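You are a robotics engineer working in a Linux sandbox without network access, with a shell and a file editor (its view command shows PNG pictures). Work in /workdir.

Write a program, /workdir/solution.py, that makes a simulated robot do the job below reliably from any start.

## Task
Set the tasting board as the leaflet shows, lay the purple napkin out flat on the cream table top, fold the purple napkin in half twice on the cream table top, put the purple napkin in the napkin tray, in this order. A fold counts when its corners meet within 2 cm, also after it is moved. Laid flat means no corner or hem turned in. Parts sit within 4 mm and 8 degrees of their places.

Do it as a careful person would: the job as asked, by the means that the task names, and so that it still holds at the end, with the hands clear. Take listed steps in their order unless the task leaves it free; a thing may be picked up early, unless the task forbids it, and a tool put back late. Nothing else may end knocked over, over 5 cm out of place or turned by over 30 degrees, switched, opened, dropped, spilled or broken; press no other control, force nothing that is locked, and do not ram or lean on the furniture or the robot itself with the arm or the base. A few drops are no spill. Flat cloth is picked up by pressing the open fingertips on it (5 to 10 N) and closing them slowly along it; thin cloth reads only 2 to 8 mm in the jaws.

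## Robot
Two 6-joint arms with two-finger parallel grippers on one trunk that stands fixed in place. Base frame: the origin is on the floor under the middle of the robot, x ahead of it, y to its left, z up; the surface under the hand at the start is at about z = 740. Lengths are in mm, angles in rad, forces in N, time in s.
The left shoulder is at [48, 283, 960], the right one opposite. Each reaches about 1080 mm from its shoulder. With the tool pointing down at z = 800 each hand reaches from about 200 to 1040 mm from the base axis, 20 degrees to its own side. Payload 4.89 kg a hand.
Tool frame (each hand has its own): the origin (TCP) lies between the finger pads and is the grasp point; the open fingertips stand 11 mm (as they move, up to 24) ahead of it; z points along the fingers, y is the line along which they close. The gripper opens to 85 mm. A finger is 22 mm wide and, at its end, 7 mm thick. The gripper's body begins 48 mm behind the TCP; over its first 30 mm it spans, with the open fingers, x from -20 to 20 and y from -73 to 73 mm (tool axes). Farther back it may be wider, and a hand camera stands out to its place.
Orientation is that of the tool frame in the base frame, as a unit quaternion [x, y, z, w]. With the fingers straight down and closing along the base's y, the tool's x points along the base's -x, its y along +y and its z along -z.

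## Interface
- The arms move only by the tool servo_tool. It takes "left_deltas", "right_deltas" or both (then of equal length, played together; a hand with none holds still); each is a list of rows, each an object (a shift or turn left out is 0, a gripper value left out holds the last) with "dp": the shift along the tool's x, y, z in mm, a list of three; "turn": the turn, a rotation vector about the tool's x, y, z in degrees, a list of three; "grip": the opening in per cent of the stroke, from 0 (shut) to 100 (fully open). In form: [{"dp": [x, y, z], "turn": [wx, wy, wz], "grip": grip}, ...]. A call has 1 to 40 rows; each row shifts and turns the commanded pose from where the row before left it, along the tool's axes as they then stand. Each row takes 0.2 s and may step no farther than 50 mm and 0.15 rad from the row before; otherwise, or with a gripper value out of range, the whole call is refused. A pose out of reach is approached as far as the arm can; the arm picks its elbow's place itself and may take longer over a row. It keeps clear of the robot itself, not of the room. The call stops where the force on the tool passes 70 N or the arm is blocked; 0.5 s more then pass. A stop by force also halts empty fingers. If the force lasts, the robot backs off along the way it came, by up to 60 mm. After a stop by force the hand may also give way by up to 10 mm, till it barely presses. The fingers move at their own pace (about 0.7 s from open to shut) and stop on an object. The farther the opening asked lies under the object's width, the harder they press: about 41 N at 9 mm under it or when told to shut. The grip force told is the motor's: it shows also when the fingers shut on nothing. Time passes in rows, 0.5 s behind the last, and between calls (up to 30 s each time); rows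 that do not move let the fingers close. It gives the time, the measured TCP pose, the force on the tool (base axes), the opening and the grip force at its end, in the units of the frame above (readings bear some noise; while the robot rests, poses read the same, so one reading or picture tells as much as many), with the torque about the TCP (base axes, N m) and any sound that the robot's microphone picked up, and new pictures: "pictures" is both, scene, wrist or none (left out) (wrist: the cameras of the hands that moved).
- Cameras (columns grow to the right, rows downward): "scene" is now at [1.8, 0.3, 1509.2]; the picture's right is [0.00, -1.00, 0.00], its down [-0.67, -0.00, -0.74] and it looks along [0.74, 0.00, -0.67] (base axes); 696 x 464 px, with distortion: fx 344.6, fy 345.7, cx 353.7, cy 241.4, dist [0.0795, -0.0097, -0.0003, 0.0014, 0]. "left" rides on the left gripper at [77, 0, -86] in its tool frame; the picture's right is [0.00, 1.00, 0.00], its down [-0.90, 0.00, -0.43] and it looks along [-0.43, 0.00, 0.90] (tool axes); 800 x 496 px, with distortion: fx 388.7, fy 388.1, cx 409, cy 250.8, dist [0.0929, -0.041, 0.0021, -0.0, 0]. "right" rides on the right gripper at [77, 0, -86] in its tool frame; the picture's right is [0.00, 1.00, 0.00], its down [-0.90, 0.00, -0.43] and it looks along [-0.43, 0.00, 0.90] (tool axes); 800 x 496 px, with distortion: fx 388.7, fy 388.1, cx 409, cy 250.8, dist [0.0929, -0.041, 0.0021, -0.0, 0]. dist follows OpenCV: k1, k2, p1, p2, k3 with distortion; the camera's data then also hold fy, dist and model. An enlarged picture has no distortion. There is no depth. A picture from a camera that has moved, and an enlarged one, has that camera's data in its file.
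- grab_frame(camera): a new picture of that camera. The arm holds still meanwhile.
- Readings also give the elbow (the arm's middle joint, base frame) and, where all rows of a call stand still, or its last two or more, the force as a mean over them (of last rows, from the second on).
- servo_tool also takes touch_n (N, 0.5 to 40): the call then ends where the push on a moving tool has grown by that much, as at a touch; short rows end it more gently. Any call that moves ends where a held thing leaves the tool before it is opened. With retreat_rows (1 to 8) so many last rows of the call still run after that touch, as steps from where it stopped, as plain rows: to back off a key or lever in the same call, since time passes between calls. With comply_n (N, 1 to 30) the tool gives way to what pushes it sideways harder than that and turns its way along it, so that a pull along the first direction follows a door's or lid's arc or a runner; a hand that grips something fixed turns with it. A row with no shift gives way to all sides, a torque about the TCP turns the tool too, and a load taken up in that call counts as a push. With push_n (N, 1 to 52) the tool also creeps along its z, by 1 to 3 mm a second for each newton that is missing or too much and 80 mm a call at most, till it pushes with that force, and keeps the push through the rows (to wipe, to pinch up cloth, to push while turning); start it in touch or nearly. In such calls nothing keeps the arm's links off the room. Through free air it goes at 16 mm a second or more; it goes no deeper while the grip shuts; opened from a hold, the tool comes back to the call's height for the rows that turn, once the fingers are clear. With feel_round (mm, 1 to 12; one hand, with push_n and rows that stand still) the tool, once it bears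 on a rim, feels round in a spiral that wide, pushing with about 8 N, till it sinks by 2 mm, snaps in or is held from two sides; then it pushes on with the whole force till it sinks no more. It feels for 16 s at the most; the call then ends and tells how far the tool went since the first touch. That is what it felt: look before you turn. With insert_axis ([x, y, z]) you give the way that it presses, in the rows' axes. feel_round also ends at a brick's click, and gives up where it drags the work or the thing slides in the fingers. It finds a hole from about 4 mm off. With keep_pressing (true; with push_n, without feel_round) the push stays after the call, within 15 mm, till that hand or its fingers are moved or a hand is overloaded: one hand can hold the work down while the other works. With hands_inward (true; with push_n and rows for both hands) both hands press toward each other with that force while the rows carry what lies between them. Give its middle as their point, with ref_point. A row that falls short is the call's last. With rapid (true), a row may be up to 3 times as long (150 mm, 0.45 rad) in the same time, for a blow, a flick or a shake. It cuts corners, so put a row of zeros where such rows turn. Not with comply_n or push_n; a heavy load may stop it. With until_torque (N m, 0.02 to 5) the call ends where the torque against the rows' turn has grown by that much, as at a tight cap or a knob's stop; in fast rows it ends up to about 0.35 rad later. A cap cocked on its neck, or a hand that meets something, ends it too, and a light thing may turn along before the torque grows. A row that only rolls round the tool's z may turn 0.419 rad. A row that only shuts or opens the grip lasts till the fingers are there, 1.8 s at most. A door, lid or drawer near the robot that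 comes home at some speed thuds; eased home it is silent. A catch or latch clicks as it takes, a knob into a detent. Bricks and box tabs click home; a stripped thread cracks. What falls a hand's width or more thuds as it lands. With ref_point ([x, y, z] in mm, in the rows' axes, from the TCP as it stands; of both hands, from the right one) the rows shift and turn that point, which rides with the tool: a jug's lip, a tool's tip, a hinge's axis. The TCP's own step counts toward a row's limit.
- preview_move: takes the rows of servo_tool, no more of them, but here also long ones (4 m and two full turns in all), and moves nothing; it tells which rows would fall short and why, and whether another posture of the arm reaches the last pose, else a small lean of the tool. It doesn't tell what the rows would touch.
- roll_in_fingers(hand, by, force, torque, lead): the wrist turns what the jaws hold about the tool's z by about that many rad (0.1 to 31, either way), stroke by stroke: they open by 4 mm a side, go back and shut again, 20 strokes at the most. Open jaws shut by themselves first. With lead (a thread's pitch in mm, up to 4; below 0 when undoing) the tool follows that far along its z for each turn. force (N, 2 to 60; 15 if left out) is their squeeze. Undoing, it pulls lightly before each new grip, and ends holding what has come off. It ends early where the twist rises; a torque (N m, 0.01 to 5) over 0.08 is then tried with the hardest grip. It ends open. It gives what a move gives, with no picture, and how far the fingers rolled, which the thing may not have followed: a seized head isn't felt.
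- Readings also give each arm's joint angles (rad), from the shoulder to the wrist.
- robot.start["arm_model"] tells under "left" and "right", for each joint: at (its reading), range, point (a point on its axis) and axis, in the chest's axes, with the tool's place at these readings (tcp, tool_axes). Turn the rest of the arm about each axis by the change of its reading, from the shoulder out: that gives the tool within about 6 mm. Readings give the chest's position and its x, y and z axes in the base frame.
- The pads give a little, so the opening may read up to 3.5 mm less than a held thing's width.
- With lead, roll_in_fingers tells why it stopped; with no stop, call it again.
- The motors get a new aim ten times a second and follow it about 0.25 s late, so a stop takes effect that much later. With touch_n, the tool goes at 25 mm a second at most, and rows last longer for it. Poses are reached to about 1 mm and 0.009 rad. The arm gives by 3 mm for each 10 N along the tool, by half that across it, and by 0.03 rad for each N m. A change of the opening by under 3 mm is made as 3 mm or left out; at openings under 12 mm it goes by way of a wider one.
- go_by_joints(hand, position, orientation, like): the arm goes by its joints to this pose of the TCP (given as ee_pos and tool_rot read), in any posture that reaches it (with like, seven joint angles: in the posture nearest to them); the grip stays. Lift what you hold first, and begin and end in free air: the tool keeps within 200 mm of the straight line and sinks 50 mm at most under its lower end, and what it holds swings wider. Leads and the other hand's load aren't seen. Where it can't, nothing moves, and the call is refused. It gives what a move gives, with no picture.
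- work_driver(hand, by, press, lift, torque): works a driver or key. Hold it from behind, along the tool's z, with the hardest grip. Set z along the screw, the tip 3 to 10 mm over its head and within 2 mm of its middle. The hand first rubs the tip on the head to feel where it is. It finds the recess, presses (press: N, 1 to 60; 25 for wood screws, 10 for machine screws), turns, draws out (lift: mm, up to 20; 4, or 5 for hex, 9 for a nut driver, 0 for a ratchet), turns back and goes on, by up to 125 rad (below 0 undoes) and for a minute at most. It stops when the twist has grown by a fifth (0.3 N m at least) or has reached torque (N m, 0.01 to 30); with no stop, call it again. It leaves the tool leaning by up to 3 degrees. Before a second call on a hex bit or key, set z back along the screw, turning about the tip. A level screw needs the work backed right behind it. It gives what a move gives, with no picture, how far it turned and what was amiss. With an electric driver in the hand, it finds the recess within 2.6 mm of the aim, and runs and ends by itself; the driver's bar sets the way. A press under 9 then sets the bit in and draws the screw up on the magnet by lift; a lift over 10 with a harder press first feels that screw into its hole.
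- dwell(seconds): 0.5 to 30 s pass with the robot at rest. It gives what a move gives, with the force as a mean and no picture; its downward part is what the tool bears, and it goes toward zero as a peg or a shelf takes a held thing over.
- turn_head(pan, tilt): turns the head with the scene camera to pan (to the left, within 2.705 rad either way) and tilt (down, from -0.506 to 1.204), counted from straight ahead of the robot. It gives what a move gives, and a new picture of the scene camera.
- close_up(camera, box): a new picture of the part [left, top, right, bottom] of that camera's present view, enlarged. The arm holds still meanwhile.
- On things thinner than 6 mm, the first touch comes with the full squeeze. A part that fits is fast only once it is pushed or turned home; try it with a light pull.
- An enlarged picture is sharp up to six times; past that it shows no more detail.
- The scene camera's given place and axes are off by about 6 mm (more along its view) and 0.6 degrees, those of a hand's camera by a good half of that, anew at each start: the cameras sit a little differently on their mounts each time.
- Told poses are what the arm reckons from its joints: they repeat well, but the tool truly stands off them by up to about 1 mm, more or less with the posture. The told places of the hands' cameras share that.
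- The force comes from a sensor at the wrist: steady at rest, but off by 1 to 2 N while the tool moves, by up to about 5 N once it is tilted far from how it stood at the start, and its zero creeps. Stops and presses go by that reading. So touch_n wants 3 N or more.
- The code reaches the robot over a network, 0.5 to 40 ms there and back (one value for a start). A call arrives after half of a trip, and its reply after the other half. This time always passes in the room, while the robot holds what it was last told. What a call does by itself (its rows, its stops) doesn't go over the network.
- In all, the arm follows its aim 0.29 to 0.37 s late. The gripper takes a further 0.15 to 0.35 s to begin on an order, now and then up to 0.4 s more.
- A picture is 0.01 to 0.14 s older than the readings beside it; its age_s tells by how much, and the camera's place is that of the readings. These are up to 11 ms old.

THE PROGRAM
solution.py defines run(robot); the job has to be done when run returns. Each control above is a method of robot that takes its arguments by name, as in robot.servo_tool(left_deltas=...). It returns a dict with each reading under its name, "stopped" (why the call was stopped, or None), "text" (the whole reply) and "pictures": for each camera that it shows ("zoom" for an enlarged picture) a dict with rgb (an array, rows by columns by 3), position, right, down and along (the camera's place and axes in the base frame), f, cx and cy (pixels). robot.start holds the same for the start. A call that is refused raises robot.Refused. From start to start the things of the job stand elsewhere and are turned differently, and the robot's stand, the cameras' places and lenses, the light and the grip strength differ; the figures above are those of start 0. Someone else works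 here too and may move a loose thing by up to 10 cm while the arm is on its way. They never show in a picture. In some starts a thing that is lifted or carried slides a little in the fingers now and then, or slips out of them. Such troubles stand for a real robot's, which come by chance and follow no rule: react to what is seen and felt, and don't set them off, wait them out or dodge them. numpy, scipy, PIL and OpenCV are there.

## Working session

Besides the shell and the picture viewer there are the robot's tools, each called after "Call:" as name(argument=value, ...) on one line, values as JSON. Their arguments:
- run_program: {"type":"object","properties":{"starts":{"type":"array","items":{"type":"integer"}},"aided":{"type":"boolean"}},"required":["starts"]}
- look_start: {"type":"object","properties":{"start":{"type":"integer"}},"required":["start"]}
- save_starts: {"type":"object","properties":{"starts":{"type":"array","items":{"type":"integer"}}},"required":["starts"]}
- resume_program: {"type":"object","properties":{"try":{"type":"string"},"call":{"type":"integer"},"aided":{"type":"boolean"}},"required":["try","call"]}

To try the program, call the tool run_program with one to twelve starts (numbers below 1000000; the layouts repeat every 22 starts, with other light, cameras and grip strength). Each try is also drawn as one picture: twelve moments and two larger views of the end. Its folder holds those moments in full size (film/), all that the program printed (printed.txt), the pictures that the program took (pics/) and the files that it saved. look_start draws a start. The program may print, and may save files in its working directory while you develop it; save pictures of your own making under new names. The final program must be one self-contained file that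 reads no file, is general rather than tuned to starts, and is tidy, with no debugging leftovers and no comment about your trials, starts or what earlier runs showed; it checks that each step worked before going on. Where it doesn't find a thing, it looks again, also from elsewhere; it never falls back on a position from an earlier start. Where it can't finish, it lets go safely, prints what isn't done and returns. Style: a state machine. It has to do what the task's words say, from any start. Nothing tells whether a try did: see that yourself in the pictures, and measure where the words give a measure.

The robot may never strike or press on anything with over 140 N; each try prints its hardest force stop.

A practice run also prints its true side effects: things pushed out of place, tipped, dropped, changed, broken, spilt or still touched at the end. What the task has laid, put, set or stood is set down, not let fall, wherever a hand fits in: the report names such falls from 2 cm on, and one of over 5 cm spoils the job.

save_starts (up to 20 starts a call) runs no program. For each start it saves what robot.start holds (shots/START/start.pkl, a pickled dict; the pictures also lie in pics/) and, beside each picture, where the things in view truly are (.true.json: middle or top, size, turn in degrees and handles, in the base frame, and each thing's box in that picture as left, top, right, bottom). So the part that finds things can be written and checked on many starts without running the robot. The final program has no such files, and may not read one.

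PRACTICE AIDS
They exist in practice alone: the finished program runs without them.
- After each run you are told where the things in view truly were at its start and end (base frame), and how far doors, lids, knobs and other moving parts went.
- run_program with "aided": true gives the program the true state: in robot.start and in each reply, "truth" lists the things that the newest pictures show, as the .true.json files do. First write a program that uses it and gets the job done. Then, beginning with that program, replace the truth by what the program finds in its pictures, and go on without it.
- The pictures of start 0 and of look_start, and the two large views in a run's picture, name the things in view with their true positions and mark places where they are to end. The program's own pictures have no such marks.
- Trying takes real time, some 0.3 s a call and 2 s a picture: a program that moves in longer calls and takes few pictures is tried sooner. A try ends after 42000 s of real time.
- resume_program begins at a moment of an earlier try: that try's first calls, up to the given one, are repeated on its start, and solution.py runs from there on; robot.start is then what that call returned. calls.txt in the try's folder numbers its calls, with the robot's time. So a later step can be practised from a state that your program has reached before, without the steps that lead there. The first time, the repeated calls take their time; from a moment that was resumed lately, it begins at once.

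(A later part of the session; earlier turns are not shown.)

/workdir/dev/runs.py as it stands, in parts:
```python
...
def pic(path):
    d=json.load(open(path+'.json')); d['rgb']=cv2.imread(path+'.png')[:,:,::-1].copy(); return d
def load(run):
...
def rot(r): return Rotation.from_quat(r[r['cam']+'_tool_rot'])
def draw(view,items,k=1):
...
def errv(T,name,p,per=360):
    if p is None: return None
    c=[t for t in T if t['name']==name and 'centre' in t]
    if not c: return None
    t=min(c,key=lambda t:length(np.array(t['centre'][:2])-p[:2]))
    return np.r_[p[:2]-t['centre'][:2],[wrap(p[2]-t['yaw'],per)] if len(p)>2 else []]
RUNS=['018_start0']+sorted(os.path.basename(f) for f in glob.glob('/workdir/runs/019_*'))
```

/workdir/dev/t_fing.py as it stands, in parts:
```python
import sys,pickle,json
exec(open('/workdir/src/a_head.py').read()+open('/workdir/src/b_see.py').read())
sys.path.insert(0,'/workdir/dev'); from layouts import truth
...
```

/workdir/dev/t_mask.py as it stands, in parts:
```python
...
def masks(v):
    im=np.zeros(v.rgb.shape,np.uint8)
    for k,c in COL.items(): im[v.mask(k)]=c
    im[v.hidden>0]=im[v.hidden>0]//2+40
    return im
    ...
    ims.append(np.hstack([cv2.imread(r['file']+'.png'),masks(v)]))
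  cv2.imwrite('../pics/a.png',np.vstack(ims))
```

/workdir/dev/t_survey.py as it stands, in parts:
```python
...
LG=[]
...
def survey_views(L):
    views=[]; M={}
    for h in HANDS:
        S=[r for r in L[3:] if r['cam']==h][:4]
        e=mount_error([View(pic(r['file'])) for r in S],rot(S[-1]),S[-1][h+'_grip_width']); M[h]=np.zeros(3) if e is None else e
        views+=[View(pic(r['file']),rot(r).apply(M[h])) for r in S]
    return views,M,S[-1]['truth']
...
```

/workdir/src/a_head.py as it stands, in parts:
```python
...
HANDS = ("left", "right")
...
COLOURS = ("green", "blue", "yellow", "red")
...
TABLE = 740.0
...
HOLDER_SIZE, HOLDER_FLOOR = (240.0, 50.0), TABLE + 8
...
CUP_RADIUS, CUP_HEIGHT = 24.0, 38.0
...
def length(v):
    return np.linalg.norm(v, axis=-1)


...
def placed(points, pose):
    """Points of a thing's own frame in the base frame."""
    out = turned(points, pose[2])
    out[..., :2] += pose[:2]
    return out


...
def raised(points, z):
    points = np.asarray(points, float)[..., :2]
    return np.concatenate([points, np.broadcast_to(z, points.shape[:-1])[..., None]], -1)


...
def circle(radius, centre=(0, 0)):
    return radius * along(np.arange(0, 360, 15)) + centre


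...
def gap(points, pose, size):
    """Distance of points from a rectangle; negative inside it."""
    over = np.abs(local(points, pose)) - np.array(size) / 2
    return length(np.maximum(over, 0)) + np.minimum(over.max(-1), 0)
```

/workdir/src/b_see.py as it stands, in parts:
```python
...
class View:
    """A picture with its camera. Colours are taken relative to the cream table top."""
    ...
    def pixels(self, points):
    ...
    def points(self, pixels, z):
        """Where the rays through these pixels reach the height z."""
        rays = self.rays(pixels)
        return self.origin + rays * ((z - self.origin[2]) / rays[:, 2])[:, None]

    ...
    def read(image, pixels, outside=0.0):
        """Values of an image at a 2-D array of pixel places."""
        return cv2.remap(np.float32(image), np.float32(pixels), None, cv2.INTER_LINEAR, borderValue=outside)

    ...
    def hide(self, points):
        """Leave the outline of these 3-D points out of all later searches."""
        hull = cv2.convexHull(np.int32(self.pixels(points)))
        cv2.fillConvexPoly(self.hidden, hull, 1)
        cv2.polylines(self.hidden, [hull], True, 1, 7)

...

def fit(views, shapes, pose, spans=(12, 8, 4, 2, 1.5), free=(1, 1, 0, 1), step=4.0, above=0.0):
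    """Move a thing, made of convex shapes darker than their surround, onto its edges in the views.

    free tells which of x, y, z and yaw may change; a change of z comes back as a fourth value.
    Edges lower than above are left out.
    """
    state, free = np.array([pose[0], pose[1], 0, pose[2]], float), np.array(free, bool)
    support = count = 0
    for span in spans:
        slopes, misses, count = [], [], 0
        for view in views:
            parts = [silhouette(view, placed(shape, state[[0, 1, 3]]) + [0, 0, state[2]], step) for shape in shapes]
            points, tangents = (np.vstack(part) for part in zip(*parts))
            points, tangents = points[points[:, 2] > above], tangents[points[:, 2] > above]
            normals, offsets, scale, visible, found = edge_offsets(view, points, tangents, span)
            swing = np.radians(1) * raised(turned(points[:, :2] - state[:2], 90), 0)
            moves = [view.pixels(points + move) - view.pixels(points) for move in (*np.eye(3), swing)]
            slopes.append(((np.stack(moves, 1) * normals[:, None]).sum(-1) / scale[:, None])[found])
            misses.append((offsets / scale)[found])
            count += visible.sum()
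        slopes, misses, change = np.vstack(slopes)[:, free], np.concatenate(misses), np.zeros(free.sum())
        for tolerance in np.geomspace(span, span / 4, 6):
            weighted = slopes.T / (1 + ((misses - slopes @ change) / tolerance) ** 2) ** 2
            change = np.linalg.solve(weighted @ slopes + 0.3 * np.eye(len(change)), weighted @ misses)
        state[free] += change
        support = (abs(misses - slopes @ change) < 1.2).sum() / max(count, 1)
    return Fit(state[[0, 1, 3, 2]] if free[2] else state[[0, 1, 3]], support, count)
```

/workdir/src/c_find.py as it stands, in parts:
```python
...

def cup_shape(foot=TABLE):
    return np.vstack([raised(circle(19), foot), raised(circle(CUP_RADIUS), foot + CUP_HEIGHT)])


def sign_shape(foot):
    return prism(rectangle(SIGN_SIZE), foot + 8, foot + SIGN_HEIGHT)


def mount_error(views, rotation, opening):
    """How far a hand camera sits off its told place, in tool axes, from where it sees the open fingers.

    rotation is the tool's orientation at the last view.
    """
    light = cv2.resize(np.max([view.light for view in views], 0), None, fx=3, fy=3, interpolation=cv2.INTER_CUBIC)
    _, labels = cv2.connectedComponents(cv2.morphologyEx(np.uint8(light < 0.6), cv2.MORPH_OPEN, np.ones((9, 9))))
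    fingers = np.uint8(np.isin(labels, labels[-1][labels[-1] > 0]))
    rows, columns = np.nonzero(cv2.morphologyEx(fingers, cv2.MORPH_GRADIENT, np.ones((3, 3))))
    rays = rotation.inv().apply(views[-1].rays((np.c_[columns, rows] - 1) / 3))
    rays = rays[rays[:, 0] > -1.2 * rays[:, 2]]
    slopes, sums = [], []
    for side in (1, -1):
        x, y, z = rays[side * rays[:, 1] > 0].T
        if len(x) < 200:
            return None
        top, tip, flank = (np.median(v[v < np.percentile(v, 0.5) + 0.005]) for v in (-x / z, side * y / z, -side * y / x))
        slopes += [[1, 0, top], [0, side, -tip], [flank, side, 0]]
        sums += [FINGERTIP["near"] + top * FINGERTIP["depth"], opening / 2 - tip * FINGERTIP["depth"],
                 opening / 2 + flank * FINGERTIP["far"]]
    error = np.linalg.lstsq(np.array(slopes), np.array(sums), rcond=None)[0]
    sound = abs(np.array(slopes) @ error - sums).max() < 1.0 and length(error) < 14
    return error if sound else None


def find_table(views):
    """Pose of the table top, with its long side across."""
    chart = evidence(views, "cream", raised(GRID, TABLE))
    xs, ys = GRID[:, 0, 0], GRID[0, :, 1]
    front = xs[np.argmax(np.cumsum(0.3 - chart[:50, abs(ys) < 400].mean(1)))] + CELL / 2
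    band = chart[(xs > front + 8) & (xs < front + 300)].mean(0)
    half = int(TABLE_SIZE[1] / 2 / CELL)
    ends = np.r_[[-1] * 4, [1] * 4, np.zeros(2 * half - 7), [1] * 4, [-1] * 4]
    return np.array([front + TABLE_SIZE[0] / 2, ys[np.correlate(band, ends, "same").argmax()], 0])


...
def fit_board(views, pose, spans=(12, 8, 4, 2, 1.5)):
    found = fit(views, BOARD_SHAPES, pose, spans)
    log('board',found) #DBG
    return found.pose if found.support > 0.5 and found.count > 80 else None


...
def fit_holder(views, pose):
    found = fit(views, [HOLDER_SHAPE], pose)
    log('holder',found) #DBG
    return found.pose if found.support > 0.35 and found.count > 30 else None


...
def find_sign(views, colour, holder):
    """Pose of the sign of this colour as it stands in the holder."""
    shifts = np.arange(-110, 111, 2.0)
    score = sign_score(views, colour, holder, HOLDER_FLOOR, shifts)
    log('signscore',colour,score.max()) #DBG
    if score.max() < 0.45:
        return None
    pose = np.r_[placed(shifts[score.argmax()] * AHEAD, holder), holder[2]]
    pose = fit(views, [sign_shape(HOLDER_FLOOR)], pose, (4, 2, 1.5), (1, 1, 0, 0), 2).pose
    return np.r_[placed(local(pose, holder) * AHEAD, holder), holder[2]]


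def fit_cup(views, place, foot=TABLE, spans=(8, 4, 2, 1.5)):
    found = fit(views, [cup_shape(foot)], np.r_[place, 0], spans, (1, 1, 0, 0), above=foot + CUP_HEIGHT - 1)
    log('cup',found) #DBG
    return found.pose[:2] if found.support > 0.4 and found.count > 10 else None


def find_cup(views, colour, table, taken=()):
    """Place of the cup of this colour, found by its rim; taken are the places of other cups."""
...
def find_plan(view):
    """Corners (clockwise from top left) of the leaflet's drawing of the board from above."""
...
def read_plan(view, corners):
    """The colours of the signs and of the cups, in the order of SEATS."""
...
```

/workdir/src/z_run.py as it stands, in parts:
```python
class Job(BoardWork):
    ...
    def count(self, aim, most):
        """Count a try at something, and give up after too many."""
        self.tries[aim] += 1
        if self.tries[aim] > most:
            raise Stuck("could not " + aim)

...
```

View /workdir/pics/a.png

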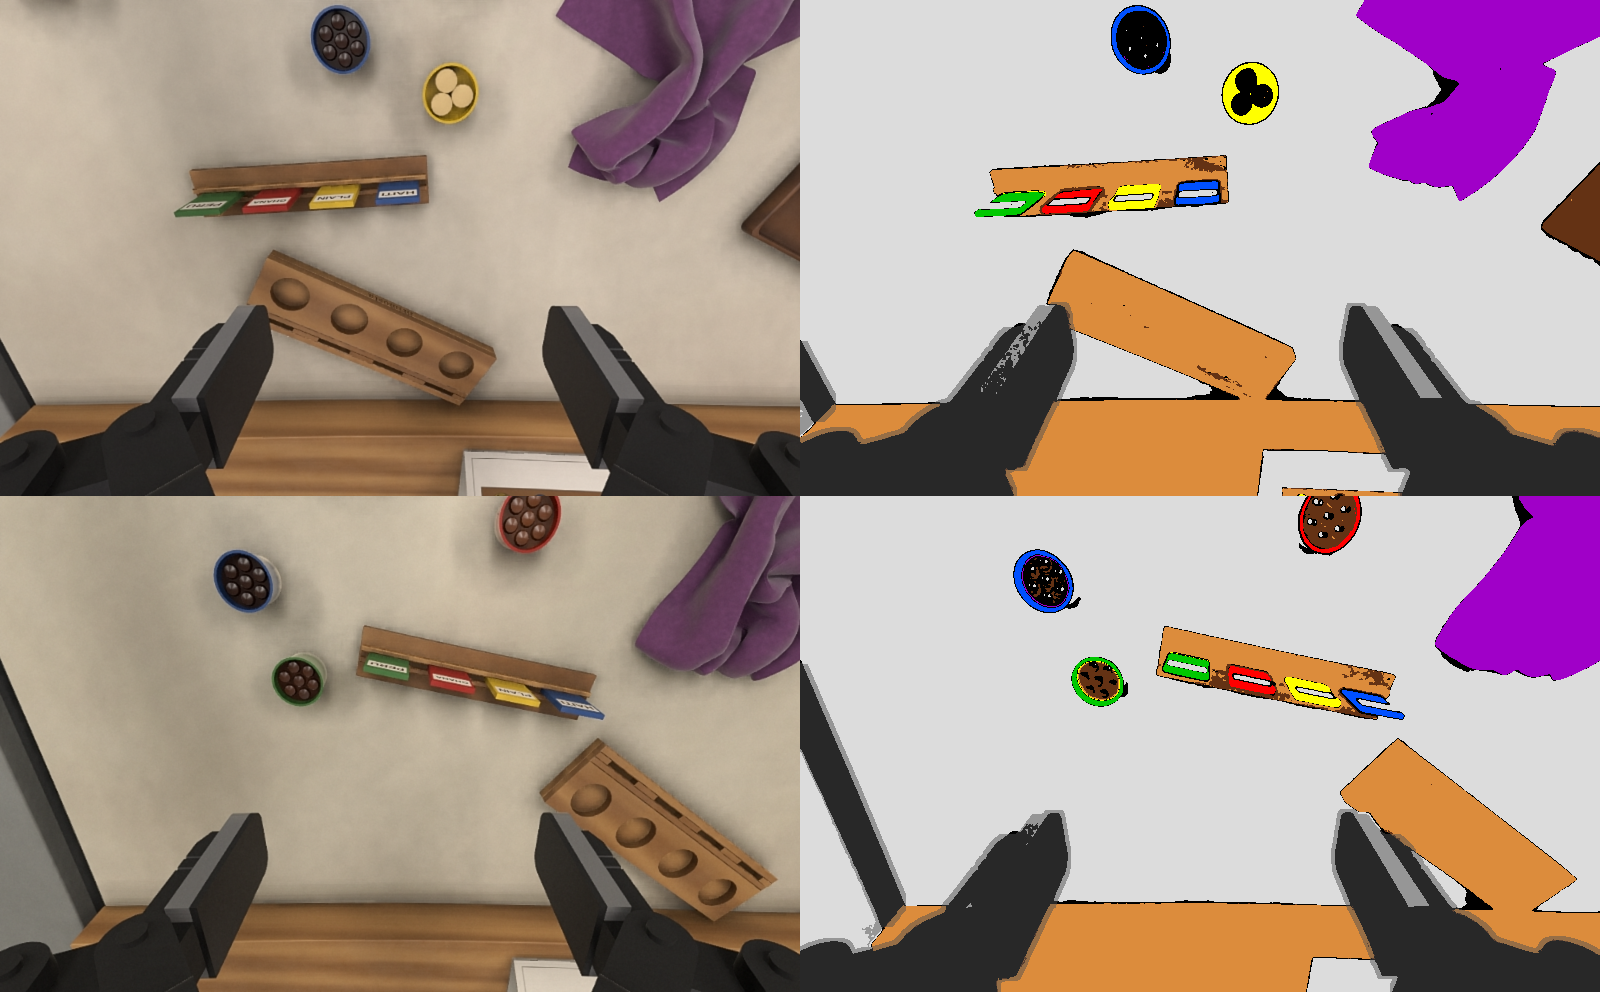

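```bash
cd /workdir; cat > dev/sub.py <<'E'
def sub(f,a,b,n=1):
    f='/workdir/'+f; s=open(f).read(); assert s.count(a)>=1,(f,a); open(f,'w').write(s.replace(a,b) if n==0 else s.replace(a,b,n))
def cut(f,a,b,new):
    f='/workdir/'+f; s=open(f).read(); i=s.index(a); j=s.index(b,i+1) if b else len(s); open(f,'w').write(s[:i]+new+s[j:])
E
cd dev; python3 - <<'E'
from sub import *
sub('src/b_see.py','support = (abs(misses - slopes @ change) < 1.2).sum()','support = (abs(misses - slopes @ change) < (1.2 if len(views) == 1 else 3.5)).sum()')
sub('src/c_find.py','score.max() < 0.45','score.max() < 0.1')
sub('src/c_find.py','found.support > 0.5 and found.count > 80','found.support > 0.4 and found.count > 80')
E
cat > t_close.py <<'E'
from t_survey import *
ST={'board':[],'sign':[],'cup':[],'hold':[]}
for run in RUNS:
    L=load(run); views,M,T=survey_views(L); tb=np.r_[[t['top'] for t in T if t['name']=='cream table top'][0][:2],0]; LG.clear()
    o=[]
    for r in L[14:]:
        if r['cam'] not in HANDS: continue
        h=r['cam']; R=rot(r); tip=np.array(r[h+'_ee_pos'])+24*R.apply([0,0,1]); w=r[h+'_grip_width']
        if tip[2]>950: continue
        v=View(pic(r['file']),R.apply(M[h])); T=r['truth']; P=lambda t:np.r_[t['centre'][:2],t['yaw']].astype(float)
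        B=[P(t) for t in T if t['name']=='tasting board']; H=[P(t) for t in T if t['name']=='sign holder']
        C=[t for t in T if t['name']=='tasting cup']; S=[t for t in T if t['name']=='name sign']
        pert=np.array([3,-3,1.]); tool=lambda e:np.r_[(R.inv().apply([*e[:2],0]))[:2],e[2:]]
        near=[t for t in C if length(P(t)[:2]-tip[:2])<15 and t['centre'][2]<760]
        if w>80 and near:
            for t in S: v.hide(placed(sign_shape(t['foot_top_z'][0]),P(t)))
            res=[(c,find_cup([v],c,tb)) for c in COLOURS]; res=[(c,p) for c,p in res if p is not None and length(p-P(near[0])[:2])<12]
            e=errv(T,'tasting cup',res[0][1]) if res else None; o.append('C%s%s'%([c[0] for c,p in res],e))
            if res: ST['cup'].append(tool(e))
        elif w>80 and H and gap(tip,H[0],HOLDER_SIZE)<30 and abs(tip[2]-870)<5:
            ho=fit_holder([v],H[0]+pert); res=[] if ho is None else [find_sign([v],c,ho) for c in COLOURS]; res=[p for p in res if p is not None and length(p[:2]-tip[:2])<35]
            e=errv(T,'name sign',res[0],180) if res else None; o.append('S%s'%e+LG[0][5:])
            if res: ST['sign'].append(tool(e))
        elif B:
            for t in S: v.hide(placed(sign_shape(t['foot_top_z'][0]),P(t)))
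            for t in C:
                if t['centre'][2]>765: v.hide(placed(cup_shape(t['foot_top_z'][0]),P(t)))
            b=fit_board([v],B[0]+pert); e=errv(T,'tasting board',b); o.append('B%d%s'%(w,e)+LG[0][5:])
            if b is not None: ST['board' if w>80 else 'hold'].append(np.r_[tool(e),w])
        LG.clear()
    print(run[4:],*o,flush=True)
for k,v in ST.items(): print(k,len(v),np.round(np.mean(v,0),2).tolist(),np.round(np.std(v,0),2).tolist())
E
python3 t_survey.py | grep start; python3 t_close.py
```

```text
018_start0 [] tab [0. 0.] B [-2.  -0.4 -0.1] T [ 1.   1.8 -0.5] H [-1.9 -1.3  0.1] 2.5
019_start118 [] tab [ 0. -2.] B [-1.7  0.2  0.3] T [0.2 0.3 0.3] H [ 1.6 -2.9 -0.7] 2.5
019_start142 [] tab [ 0. -4.] B [-2.4 -0.6 -0.5] T [-2.   0.2  0.1] H [ 3.5 -4.  -0.5] 2.4
019_start168 [] tab [-4. -4.] B [-4.5  1.2  0.2] T [-3.4 -1.5  0.3] H None 2.4
019_start191 [] tab [0. 0.] B [-0.9  0.8  0.5] T None H [-0.3 -1.1 -0.4] 2.4
019_start216 [] tab [ 0. -2.] B [1.7 1.  0.3] T [-1.  0.  0.] H [ 0.9 -0.5 -0.4] 2.5
019_start221 [] tab [0. 0.] B [0.1 0.  0.4] T [ 0.3  0.1 -0.1] H None 2.5
019_start24 [] tab [ 0. -4.] B [-2.6 -2.  -0. ] T [ 0.4 -1.6 -0.4] H [-1.5 -2.9 -0.2] 2.4
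019_start254 [] tab [0. 2.] B [-2.6 -1.2  0.4] T None H None 2.4
019_start271 [] tab [0. 0.] B [-2.6  2.3 -0.3] T [ 1.2 -0.9 -0.6] H [-1.4  2.  -0.2] 2.4
019_start47 [] tab [0. 0.] B [-11.7  -1.3   0.3] T [-0.6  3.2  0.1] H [-7.4 -0.7 -0. ] 2.5
019_start70 [] tab [0. 4.] B [-0.8  0.1  0.3] T None H [-0.3  1.4  0.4] 2.5
019_start94 [] tab [ 0. -4.] B [-0.5 -2.4 -1. ] T [ 0.3 -2.6 -0.1] H [-1.1 -3.  -0.7] 2.4
start0 C['y'][-2.3 -0.8] B85[-1.6 -1.4 -0. ] 0.58/503 B85[-1.9 -1.9 -1. ] 0.69/435 B85[-0.7 -0.9  0.1] 0.88/506 B85[-0.9 -1.3 -0.3] 0.89/506 S[ 0.  -0.5  0.2] 0.73/154 B4[ 1.4 -2.4 -0.5] 0.92/226 S[ 0.3 -0.6  0.2] 0.82/153 B4[ 1.2 -2.  -0.2] 0.91/211 S[-0.6 -0.5 -0. ] 0.86/152 B4[ 1.6 -0.6 -0.2] 0.86/262 S[ 0.1 -1.3  0. ] 0.90/154 B4[ 1.3 -1.2 -0.2] 0.80/187 C['r'][ 0.2 -0.4] B47[ 0.2 -1.  -0. ] 0.92/249 C['g'][-2.9 -0.8] B46[-0.2 -0.2 -0.1] 0.95/263 C['b'][-0.3  0. ] B47[-0.6 -0.3 -0.1] 0.99/209 C['y'][-2.3 -0.7] B47[-0.9  0.  -0.1] 0.94/134 B85[-0.8 -1.5 -0.1] 1.00/136 B40None 1.00/50 B40[6.6 0.8 2.7] 0.44/93
start118 B85[ 0.6 -0.8 -0. ] 0.93/506 B85[ 0.2 -2.4  0.1] 0.92/466 B85[ 0.7 -1.3 -0. ] 0.88/506 B85[ 0.4 -1.1 -0.3] 0.87/506 S[ 0.8 -0.3 -0.6] 0.86/153 B4[-1.9  0.  -0.4] 0.83/223 S[ 1.4  0.2 -0.6] 0.85/154 B4[-1.   0.  -0.4] 0.87/188 S[ 1.5  0.3 -0.7] 0.93/154 B4[-0.3  0.4 -0.3] 0.86/230 S[ 1.  -0.3 -0.6] 0.94/152 B4[ 0.1  0.7 -0.4] 0.93/183 C['r'][0.2 0.1] C['r'][ 0.2 -0.6] B47[-0.2 -1.1 -0.3] 0.95/239 C['g'][0.5 0.1] C['g'][ 0.1 -0.1] C['g'][ 0.  -0.6] B46[-0.  -0.  -0.4] 0.97/239 C['b'][ 0.1 -0.2] C['b'][-0.  -0.6] B46[ 0.4 -0.3 -0.3] 0.96/208 C['y'][-1.2 -0.8] B47[ 0.5 -0.5 -0.4] 0.86/139 B85[ 0.2 -1.9 -0.4] 0.99/139 B85None 0.00/0
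start142 C['y'][ 1.3 -1.4] B85[-0.   0.3 -0.4] 0.75/506 B85[-1.7 -0.5 -0.4] 0.84/413 B85[ 1.7 -1.5 -0.6] 0.93/506 B85[ 2.3 -2.3 -0.5] 0.92/506 S[ 1.7 -1.5 -0.6] 0.83/154 B5[ 2.   0.2 -0.5] 0.93/225 S[ 1.7 -1.6 -0.6] 0.88/152 B5[ 1.5  0.1 -0.6] 0.91/236 S[ 2.  -1.1 -0.9] 0.88/154 B5[ 1.2 -0.6 -0.2] 0.86/264 S[ 1.1 -2.2 -0.4] 0.94/154 B5[ 0.2 -0.4 -0.5] 0.93/179 C['r'][ 2.1 -1.5] B47[ 2.4 -1.5 -0.2] 0.84/283 C['g'][ 2.1 -1.9] B47[ 2.  -1.8 -0.2] 0.91/294 C['b'][ 1.3 -1.5] B46[ 1.8 -1.7 -0.3] 0.93/233 C['y'][ 2.5 -1.3] B47[ 1.7 -0.9 -0.2] 0.89/147 B85[ 2.1 -2.3 -0.3] 0.99/172 B85None 0.00/0
start168 B85[-1.7 -1.9 -0.2] 0.73/506 B85[-1.  -3.4 -0.3] 0.90/505 S[-0.4 -1.6 -0.3] 0.74/154 B5[-1.2 -0.5 -0.5] 0.81/196 S[-0.  -1.2 -0.3] 0.78/153 B5[-0.2 -0.9 -0.3] 0.90/190 S[-0.1 -1.9 -0.3] 0.86/154 B5[-0.6  0.5 -0.1] 0.81/245 S[-0.6 -1.  -0.3] 0.91/152 B5[-0.5  0.5 -0.2] 0.88/201 C['r'][-0.4 -1.5] C['r'][-2.7 -1.5] B47[-1.4 -2.4  0.1] 0.93/245 C['g'][-0.4 -1.3] B46[-1.2 -1.4  0. ] 0.91/266 C['b'][-1.1 -1.3] B47[-0.9 -0.9  0.1] 0.91/212 C['y'][-2.8 -0.6] B47[-1.1 -1.5  0.1] 0.85/145 B85[-1.3 -2.7 -0. ] 1.00/147 B85None 0.00/0
start191 B85[-1.1  0.3  0.5] 0.81/414 B85[-0.4 -1.   0.2] 0.90/409 B85[-0.7 -0.8  0.3] 0.90/506 B85[-0.1 -0.6  0.4] 0.89/506 S[-0.9 -0.8 -0. ] 0.79/154 B4[-0.6  1.2  0.3] 0.92/226 S[-1.1 -0.1  0.1] 0.80/152 B4[-0.1  1.3 -0.1] 0.90/208 S[-0.7  0.   0.2] 0.84/154 B4[-0.1  0.3 -0.1] 0.88/267 S[-0.8  0.4  0.2] 0.92/154 B4[-0.1  0.  -0.2] 0.88/161 C['r'][-0.3 -0.4] B47[-0.6 -0.4  0.3] 0.89/275 C['g'][-0.9 -0.6] B47[-0.4 -1.3  0.2] 0.91/295 C['b'][-0.5 -0.1] B46[-0.1 -1.1  0.2] 0.95/240 C['y'][-0.4 -0.2] B47[ 0.2 -0.4  0.2] 0.91/164 B85[ 0.1 -1.   0.2] 0.98/169 B85None 0.00/0
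start216 C['g'][ 0.9 -0.6] C['g'][0.7 0.2] B85[1.5 0.7 0. ] 0.97/506 B85[-0.2  0.2  0.1] 0.98/506 S[ 0.8 -0.4 -0.4] 0.80/152 B4[-0.5 -0.9 -0.1] 0.75/220 S[ 0.7  0.3 -0.5] 0.88/154 B4[-0.1 -0.5 -0.1] 0.83/253 S[1.1 0.6 0.3] 0.92/154 B4[ 0.1 -0.2 -0.1] 0.83/241 S[0.5 1.5 0.3] 0.93/153 B4[-0.2  0.8 -0.1] 0.81/207 C['r'][0.8 0.1] B47[-0.  -1.4 -0.6] 0.93/240 C['g'][ 1.1 -0.5] B46[ 0.1 -0.3 -0.6] 0.91/261 C['b'][1.1 0.7] B47[ 0.1 -0.2 -0.6] 0.91/212 C['y'][-0.6  0.3] B47[ 0.4  0.9 -0.5] 0.83/139 B84[-0.3 -0.2 -0.6] 0.96/139 B85None 0.00/0
start221 B85[ 0.9 -0.5  0.4] 0.93/505 B85[-0.2 -0.9  0.5] 0.95/431 B85[ 0.4 -1.1  0.4] 0.93/506 B85[ 0.2 -1.5  0.2] 0.89/505 S[ 0.1 -1.2  0.4] 0.80/154 B4[-0.4  0.1  0. ] 0.94/229 S[ 0.6 -1.1  0.4] 0.85/154 B4[ 0.1 -0.3 -0.1] 0.89/227 S[ 1.3 -1.2  0.3] 0.91/154 B4[ 0.1 -1.1 -0.2] 0.92/267 S[ 0.  -0.   0.4] 0.96/153 B4[-0.2 -0.1 -0. ] 0.90/165 C['r'][ 0.3 -1.1] B47[ 0.3 -1.2  0.4] 0.89/277 C['g'][-1.7 -0.3] B47[ 0.5 -1.7  0.3] 0.92/292 C['b'][ 0.4 -0.9] B47[ 0.6 -1.7  0.2] 0.96/232 C['y'][-1.1  0.3] B47[ 0.6 -1.   0.2] 0.93/150 B85[ 0.9 -1.3  0.2] 1.00/154 B85None 0.00/0
start24 B85[-1.9 -0.8 -0.5] 0.67/506 C['r'][-2.9 -0.6] B85[-1.5 -1.   0. ] 0.75/506 SNone 0.95/152 B85[-0.5 -2.1 -0. ] 0.89/504 S[-0.2 -1.4 -0.3] 0.77/154 B4[-0.2 -0.4 -0.2] 0.86/232 S[-0.2 -1.9 -0.3] 0.82/153 B4[-0.2 -1.2 -0.3] 0.91/220 S[-0.5 -1.4 -0.3] 0.88/152 B4[-0.   0.5 -0.1] 0.80/244 S[-0.8 -2.3 -0.2] 0.92/152 B4[-0.   0.5 -0.1] 0.89/204 C['r'][-3.  -1.7] B47[-0.1 -1.8  0.2] 0.94/241 C['g'][-0.1 -0.2] B46[-0.2 -1.4  0.2] 0.94/257 C['b'][-0.9 -1.1] B47[ 0.  -1.1  0.2] 0.97/212 C['y'][-2.1 -0.5] B47[-0.1 -1.6  0.2] 0.87/142 B84[-0.5 -2.3  0.2] 0.99/141 B85None 0.00/0
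start254 C['y'][-3.  -0.3] B85[-0.7  0.2  0.2] 0.88/506 B85[-2.  -0.9 -0.4] 0.89/414 B85[-1.3 -0.3 -0.4] 0.87/506 B85[-0.8 -1.3 -0.3] 0.87/506 S[-0.7 -0.6 -0.1] 0.68/152 B4[ 1.  -0.8 -0.3] 0.87/237 S[-0.7 -0.7 -0.1] 0.76/153 B4[ 0.6 -0.2  0.3] 0.91/241 S[-0.8 -0.8 -0.2] 0.82/154 B4[ 0.5 -1.4  0.3] 0.92/236 S[-0.7 -2.  -0.1] 0.90/153 B4[ 0.3 -1.7  0.3] 0.99/169 C['r'][-1.1 -1. ] B47[-0.6 -0.9  0.4] 0.86/274 C['g'][-1.1 -0.6] B47[-0.7 -1.4  0.4] 0.89/289 C['b'][-0.8  0.4] B46[-0.8 -1.1  0.3] 0.91/236 C['y'][-2.6 -0.2] B47[-1.  -1.2  0.3] 0.94/156 B85[-0.9 -1.2  0.3] 1.00/155 B85None 0.00/0
start271 C['g'][-0.7  1.2] B85[-0.5  0.3  0.4] 0.81/505 B85[-1.8  1.6 -0. ] 0.80/456 B85[-0.8  0.9  0.5] 0.88/506 B85[-1.5  1.9  0.2] 0.93/506 S[-1.1  1.1 -0.2] 0.76/152 B4[0.9 1.9 0.2] 0.81/226 S[-0.9  0.2 -0.2] 0.80/153 B4[-0.   1.2  0.1] 0.87/206 S[-0.4  0.7 -0.2] 0.84/154 B4[0.2 2.3 0.3] 0.81/242 S[-0.1  0.1 -0.2] 0.93/152 B4[-0.3  2.2  0.3] 0.87/183 C['r'][-0.8  0.8] B47[-0.5  0.4  0.2] 0.89/238 C['g'][0.  1.2] B47[-0.9  1.1  0.1] 0.85/270 C['b'][-0.4  1.3] B47[-1.   1.1  0.2] 0.99/208 C['y'][-2.2  1.1] B46[-0.9  1.1  0.2] 0.91/146 B85[-1.3  1.4  0.2] 1.00/144 B85None 0.00/0
start47 B85None 0.40/502 B85[-5.  -0.7 -0.2] 0.66/504 S[-4.5 -0.3  0. ] 0.56/154 B4[-1.4  4.4 -0.7] 0.78/226 S[-4.  -0.6  0.1] 0.63/154 B4[-0.4  3.9 -0.6] 0.80/198 S[-4.1  0.1  0. ] 0.65/154 B4[-0.3  5.3 -0.1] 0.76/243 S[-4.8 -0.3  0.1] 0.66/154 B4[-0.3  5.9 -0.1] 0.89/184 C['r'][-4.7  0.2] C['r'][-4.7  0.4] B47[-3.5 -0.6 -0.2] 0.65/250 C['g'][-5.  -0.3] B46[-3.8  1.9 -0.3] 0.65/278 C['b'][-5.1  0. ] B47[-3.5  1.4 -0.2] 0.80/221 C['y'][-6.5 -0.2] B47[-3.3  0.7 -0.2] 0.86/148 B85[-4.1  1.6 -0.3] 0.78/186 B85None 0.00/0
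start70 C['g'][0.7 0.9] C['g'][0.7 0.9] C['r'][0.3 0.9] B85[ 0.1  0.3 -0.4] 0.96/449 B85[ 0.   1.4 -0.4] 0.91/504 S[ 0.6  0.5 -0.2] 0.71/153 B4[-1.8 -0.3 -0.4] 0.85/226 S[ 0.7  0.  -0.2] 0.78/152 B4[-1.2  0.4 -0.4] 0.83/269 S[ 0.4  0.4 -0.3] 0.81/154 B4[-0.8  1.4 -0.4] 0.83/263 S[ 1.4  1.1 -0.3] 0.92/152 B4[-0.3  1.9 -0.3] 0.70/195 C['r'][0.1 0.5] B47[-0.3  0.3 -0.7] 0.86/246 C['g'][0.1 1.3] C['g'][0.3 1.3] B46[ 0.2  1.5 -0.7] 0.85/262 C['b'][0.6 1.3] C['b'][0.5 0.7] C['b'][0.5 1.2] B47[ 0.9  1.6 -0.7] 0.99/207 C['y'][-2.   0.7] B47[ 1.3  2.6 -0.7] 0.86/128 B85[ 0.3  2.  -0.7] 0.94/142 B85None 0.00/0
start94 C['y'][-3.  -0.3] B85[-0.4 -1.3 -0.1] 0.79/501 B85[-0.7 -0.7  0.1] 0.89/449 B85[ 0.1 -1.5 -0.2] 0.90/506 B85[-0.6 -2.5 -0.3] 0.88/506 S[-1.3 -1.2 -0.5] 0.68/152 B4[-1.2  0.  -0.4] 0.89/228 S[-1.  -1.3 -0.1] 0.75/152 B4[-0.5 -0.4 -0.7] 0.93/211 S[-0.4 -1.1 -0.1] 0.84/154 B4[-1.7 -0.9 -0.7] 0.89/253 S[-0.9 -0.  -0. ] 0.90/154 SNone 0.90/154 B4[-1.8 -0.1 -0.5] 0.93/187 C['r'][-1.7 -0.8] C['r'][-0.7 -1.3] B47[-0.7 -1.6  0.2] 0.82/271 C['g'][-0.9 -1.8] B47[-0.2 -2.9 -0.1] 0.84/304 C['b'][-0.4 -1.5] B85None 0.00/0 B85None 0.00/0 B85None 0.00/0 B85None 0.00/0 B85None 0.00/0 B85None 0.00/0 B85None 0.00/0 B85None 0.00/0
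board 54 [0.54, -0.78, -0.07, 85.14] [1.25, 1.21, 0.33, 0.13]
sign 52 [0.23, -0.55, -0.15] [1.46, 0.88, 0.3]
cup 72 [0.8, -0.28] [1.75, 0.88]
hold 103 [0.46, -0.28, -0.11, 25.75] [1.41, 1.26, 0.41, 21.17]
```

```bash
cd /workdir/dev; python3 - <<'E'
from t_survey import *
import inspect,runs
src=open('/workdir/src/c_find.py').read(); src=src[src.index('def mount_error'):src.index('def find_table')].replace('    sound =','    print(error,np.round(np.array(slopes) @ error - sums,2).tolist())\n    sound =')
exec(src)
for run in ('019_start47','019_start94','019_start24'):
  L=load(run)
  for h in HANDS:
    S=[r for r in L[3:] if r['cam']==h][:4]; print(run,h,mount_error([View(pic(r['file'])) for r in S],rot(S[-1]),S[-1][h+'_grip_width']))
ims=[]
for run in ('018_start0','019_start168','019_start24'):
    L=load(run); views,M,T=survey_views(L); tb=np.r_[860,[t['top'] for t in T if t['name']=='cream table top'][0][1],0]
    for r in L[14:]:
        if r['cam']!='right' or r['right_grip_width']<80: continue
        R=rot(r); tip=np.array(r['right_ee_pos'])+24*R.apply([0,0,1]); near=[t for t in r['truth'] if t['name']=='tasting cup' and length(np.array(t['centre'][:2])-tip[:2])<15 and t['centre'][2]<760]
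        if not near: continue
        v=View(pic(r['file']),R.apply(M['right'])); p=fit_cup([v],np.array(near[0]['centre'][:2])+[2.,-1]); c=np.int32(v.pixels(raised(p,770))*3)
        im=draw(v,[([cup_shape()],p)],3)[max(c[1]-190,0):,c[0]-190:c[0]+190][:380]; im=cv2.putText(im.copy(),str(p-near[0]['centre'][:2]),(5,20),0,.6,(0,0,255),2); ims.append(cv2.resize(im,(380,380)))
ims=ims[:12]
cv2.imwrite('../pics/a.png',np.vstack([np.hstack(ims[i:i+4]) for i in range(0,12,4)]))
E
```

```text
[ 4.5 -2.3  0.6] [0.0, -0.3, 0.36, -0.29, -0.19, 0.25]
019_start47 left [ 4.5 -2.3  0.6]
[ 0.6 -1.3 -4.9] [0.47, -0.49, -0.02, 0.84, 2.5, -3.01]
019_start47 right None
[-0.1  1.3  5.5] [-0.07, -0.27, 0.34, -0.22, -0.19, 0.26]
019_start94 left [-0.1  1.3  5.5]
[ 0.3 -1.8 -2.2] [-0.06, -0.35, 0.42, -0.24, -0.13, 0.19]
019_start94 right [ 0.3 -1.8 -2.2]
[-6.3 -0.6  5.5] [-0.47, -0.09, 0.16, 0.17, -0.36, 0.43]
019_start24 left [-6.3 -0.6  5.5]
[ 1.4 -0.3 -2.1] [-0.01, -0.28, 0.34, -0.25, -0.13, 0.19]
019_start24 right [ 1.4 -0.3 -2.1]
```

View /workdir/pics/a.png

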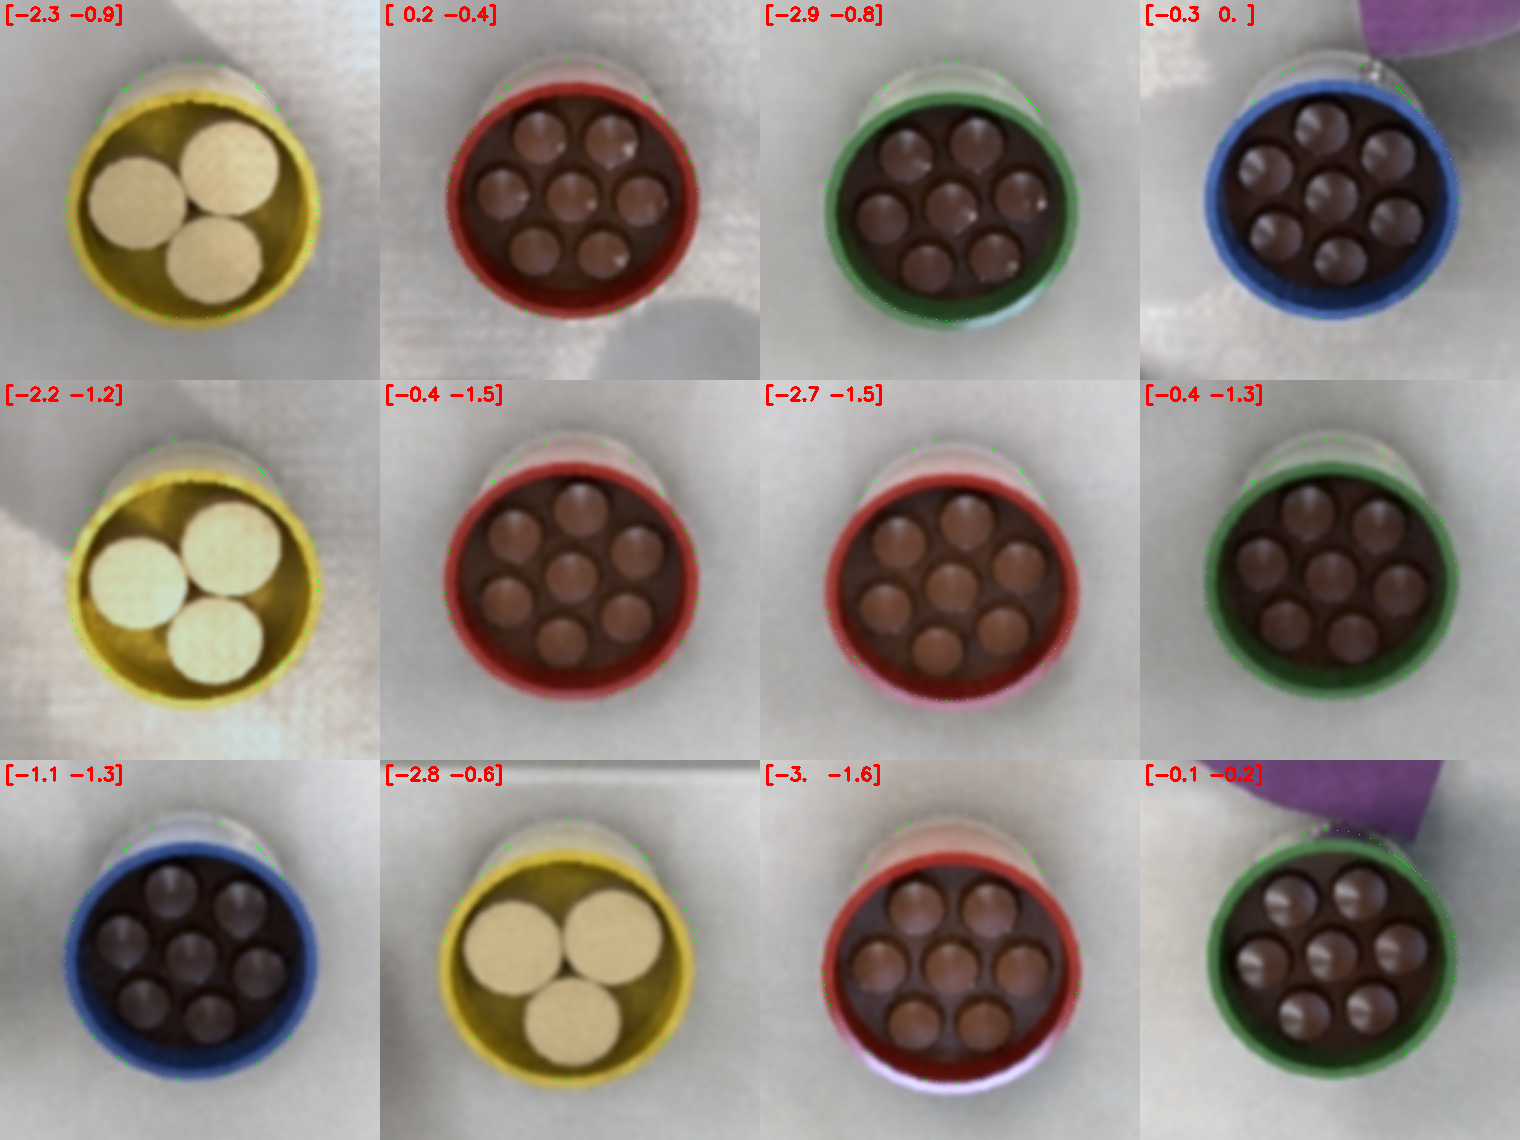

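```bash
cd /workdir/dev; python3 - <<'E'
from sub import *
sub('src/b_see.py',', above=0.0):','):')
sub('src/b_see.py','    Edges lower than above are left out.\n','')
sub('src/b_see.py','            points, tangents = points[points[:, 2] > above], tangents[points[:, 2] > above]\n','')
sub('src/c_find.py','fit(views, [cup_shape(foot)], np.r_[place, 0], spans, (1, 1, 0, 0), above=foot + CUP_HEIGHT - 1)','fit(views, [cup_rim(foot)], np.r_[place, 0], spans, (1, 1, 0, 0))')
sub('src/c_find.py','''def cup_shape(foot=TABLE):
    return np.vstack([raised(circle(19), foot), raised(circle(CUP_RADIUS), foot + CUP_HEIGHT)])''','''def cup_rim(foot):
    return raised(circle(CUP_RADIUS), foot + CUP_HEIGHT)


def cup_shape(foot=TABLE):
    return np.vstack([raised(circle(19), foot), cup_rim(foot)])''')
sub('src/c_find.py','-1.2 * rays','-1.02 * rays')
sub('src/c_find.py','found.support > 0.4 and found.count > 10','found.support > 0.3 and found.count > 10')
E
python3 t_close.py | tail -4;  python3 t_survey.py | grep -A1 start | grep -v '^--' | cut -c1-230; python3 - <<'E'
from t_survey import *
ims=[]
for run in RUNS:
    L=load(run); Z=[r for r in L if r['cam']=='zoom'][:2]; v=View(pic(Z[1]['file'])); c=find_plan(v); print(run,c is not None and read_plan(v,c))
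    if len(ims)<4:
        from t_mask import masks
        ims.append(np.hstack([cv2.resize(cv2.imread(Z[1]['file']+'.png'),(800,330)),cv2.resize(masks(v),(800,330))]))
cv2.imwrite('../pics/a.png',np.vstack(ims))
E
```

```text
board 55 [0.47, -0.75, -0.08, 85.15] [1.11, 1.2, 0.34, 0.13]
sign 52 [0.0, -0.52, -0.15] [1.0, 0.89, 0.3]
cup 72 [0.11, -0.34] [0.87, 0.97]
hold 103 [0.24, -0.3, -0.11, 25.75] [1.01, 1.15, 0.37, 21.17]
018_start0 [] tab [0. 0.] B [-2.  -0.4 -0.1] T [ 1.3  1.8 -0.5] H [-1.8 -1.3  0.1] 2.5
    S [-1.2 -0.6  0.1] [-1.4 -1.   0.1] [-1.4 -1.1  0.1] [-1.3 -0.9  0.1] C [0.7 0. ] [-1.4 -0.3] [-2.7 -2.3] [-1.6 -1.4]
019_start118 [] tab [ 0. -2.] B [-1.6  0.2  0.3] T [0.3 0.3 0.3] H [ 1.8 -2.9 -0.7] 2.5
    S [ 1.2 -2.5 -0.7] [ 1.8 -2.2 -0.7] [-0.2 -0.3 -0.7] [ 0.6 -2.5 -0.7] C [ 0.8 -0.3] [ 0.5 -1.5] [ 0.8 -0.4] [-0.2 -2.5]
019_start142 [] tab [ 0. -4.] B [-2.4 -0.6 -0.5] T [-2.   0.2  0.1] H [ 3.5 -4.  -0.5] 2.4
    S [ 3.3 -4.8 -0.5] [ 3.5 -3.4 -0.5] [ 3.5 -3.6 -0.5] [ 3.5 -3.8 -0.5] C [ 2.3 -4. ] [ 1.6 -3.2] [-0.9 -1.8] [ 2.7 -2.5]
019_start168 [] tab [-4. -4.] B [-4.5  1.1  0.2] T [-3.4 -1.5  0.3] H None 2.3
    S [-0.8 -4.  -0.2] [-0.8 -4.  -0.2] [-0.8 -4.6 -0.2] [-0.8 -3.9 -0.2] C [-1.8 -3.8] [-2.1 -2.5] [-1.9 -1.6] [-0.6 -3. ]
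019_start191 [] tab [0. 0.] B [-0.8  0.8  0.5] T None H [-0.2 -1.1 -0.4] 2.3
    S [-0.3 -0.7 -0.4] [-0.1 -0.8 -0.4] [ 0.4  1.7 -0.4] [ 0.5 -0.2 -0.4] C [-0.4  0.4] [-0. -1.] [0.1 1.1] [ 0.  -1.1]
019_start216 [] tab [ 0. -2.] B [1.7 1.  0.3] T [-0.9  0.   0. ] H [ 0.9 -0.5 -0.4] 2.3
    S [ 0.6 -0.8 -0.4] [ 0.2 -0.3 -0.4] [ 0.1  0.6 -0.4] [ 0.5 -0.6 -0.4] C [-0.6 -0.8] [1.7 0.2] [0.6 0.7] [0.  0.4]
019_start221 [] tab [0. 0.] B [0.1 0.  0.4] T [ 0.4  0.1 -0.1] H None 2.4
    S [ 0.7 -1.4  0.3] [ 1.  -0.7  0.3] [ 1.2 -1.9  0.3] [ 0.5 -1.3  0.3] C [ 0.1 -0.6] [ 0.6 -1.1] [1.3 1. ] [ 0.3 -1.2]
019_start24 [] tab [ 0. -4.] B [-2.6 -2.  -0. ] T [ 0.5 -1.6 -0.4] H [-1.5 -2.8 -0.2] 2.3
    S [-1.2 -2.6 -0.2] [-1.7 -2.7 -0.2] [-0.9 -2.5 -0.2] [-1.1 -2.4 -0.2] C [-2.1 -1.1] [-1.1 -1.9] [-2.  -0.8] [-1.2 -1.4]
019_start254 [] tab [0. 2.] B [-2.6 -1.2  0.4] T None H None 2.4
    S [-1.7 -1.4 -0.1] [-1.4 -1.3 -0.1] [-1.5 -0.4 -0.1] [-1.6 -1.7 -0.1] C [-1.1  0.6] [-0.8 -0.7] [-3.1 -2.6] [-1.3 -1.1]
019_start271 [] tab [0. 0.] B [-2.6  2.3 -0.3] T [ 1.2 -0.9 -0.7] H [-1.3  2.  -0.2] 2.4
    S [-1.4  1.9 -0.2] [-1.5  2.7 -0.2] [-1.3  3.4 -0.2] [-1.7  2.7 -0.2] C [-2.5  1.7] [-1.   1.7] [-3.4  3.5] [-2.3  1.3]
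019_start47 [] tab [0. 0.] B [-6.4 -0.9 -0.5] T [-1.2  2.8 -0.2] H [-4.5 -0.3 -0. ] 2.4
    S [-4.2 -0.2 -0. ] [-3.7 -1.4 -0. ] [-4.6  0.4 -0. ] [-4.3 -1.4 -0. ] C [-1.7  1.1] [-3.6  0.1] [-1.9  1.6] [-3.8  0.1]
019_start70 [] tab [0. 4.] B [-0.8  0.1  0.3] T None H [-0.2  1.4  0.4] 2.4
    S [-0.2 -0.9  0.4] [-0.9 -0.   0.4] [0.4 0.9 0.4] [-0.  -0.   0.4] C [-1.7  1.5] [-1.5  2.4] [-1.6  1.8] [-1.1  1.5]
019_start94 [] tab [ 0. -4.] B [-0.5 -2.4 -1. ] T [ 0.4 -2.5 -0.1] H [-1.1 -3.  -0.7] 2.4
    S [-1.9 -2.9 -0.7] [-0.2 -2.4 -0.7] [-1.3 -1.7 -0.7] [-1.7 -3.3 -0.7] C [-0.7 -1.5] [-1.2 -3.8] [-2.3 -3.3] [-1.5 -2.8]
018_start0 None
019_start118 None
019_start142 False
019_start168 None
019_start191 None
019_start216 None
019_start221 None
019_start24 None
019_start254 None
019_start271 None
019_start47 None
019_start70 None
019_start94 None
```

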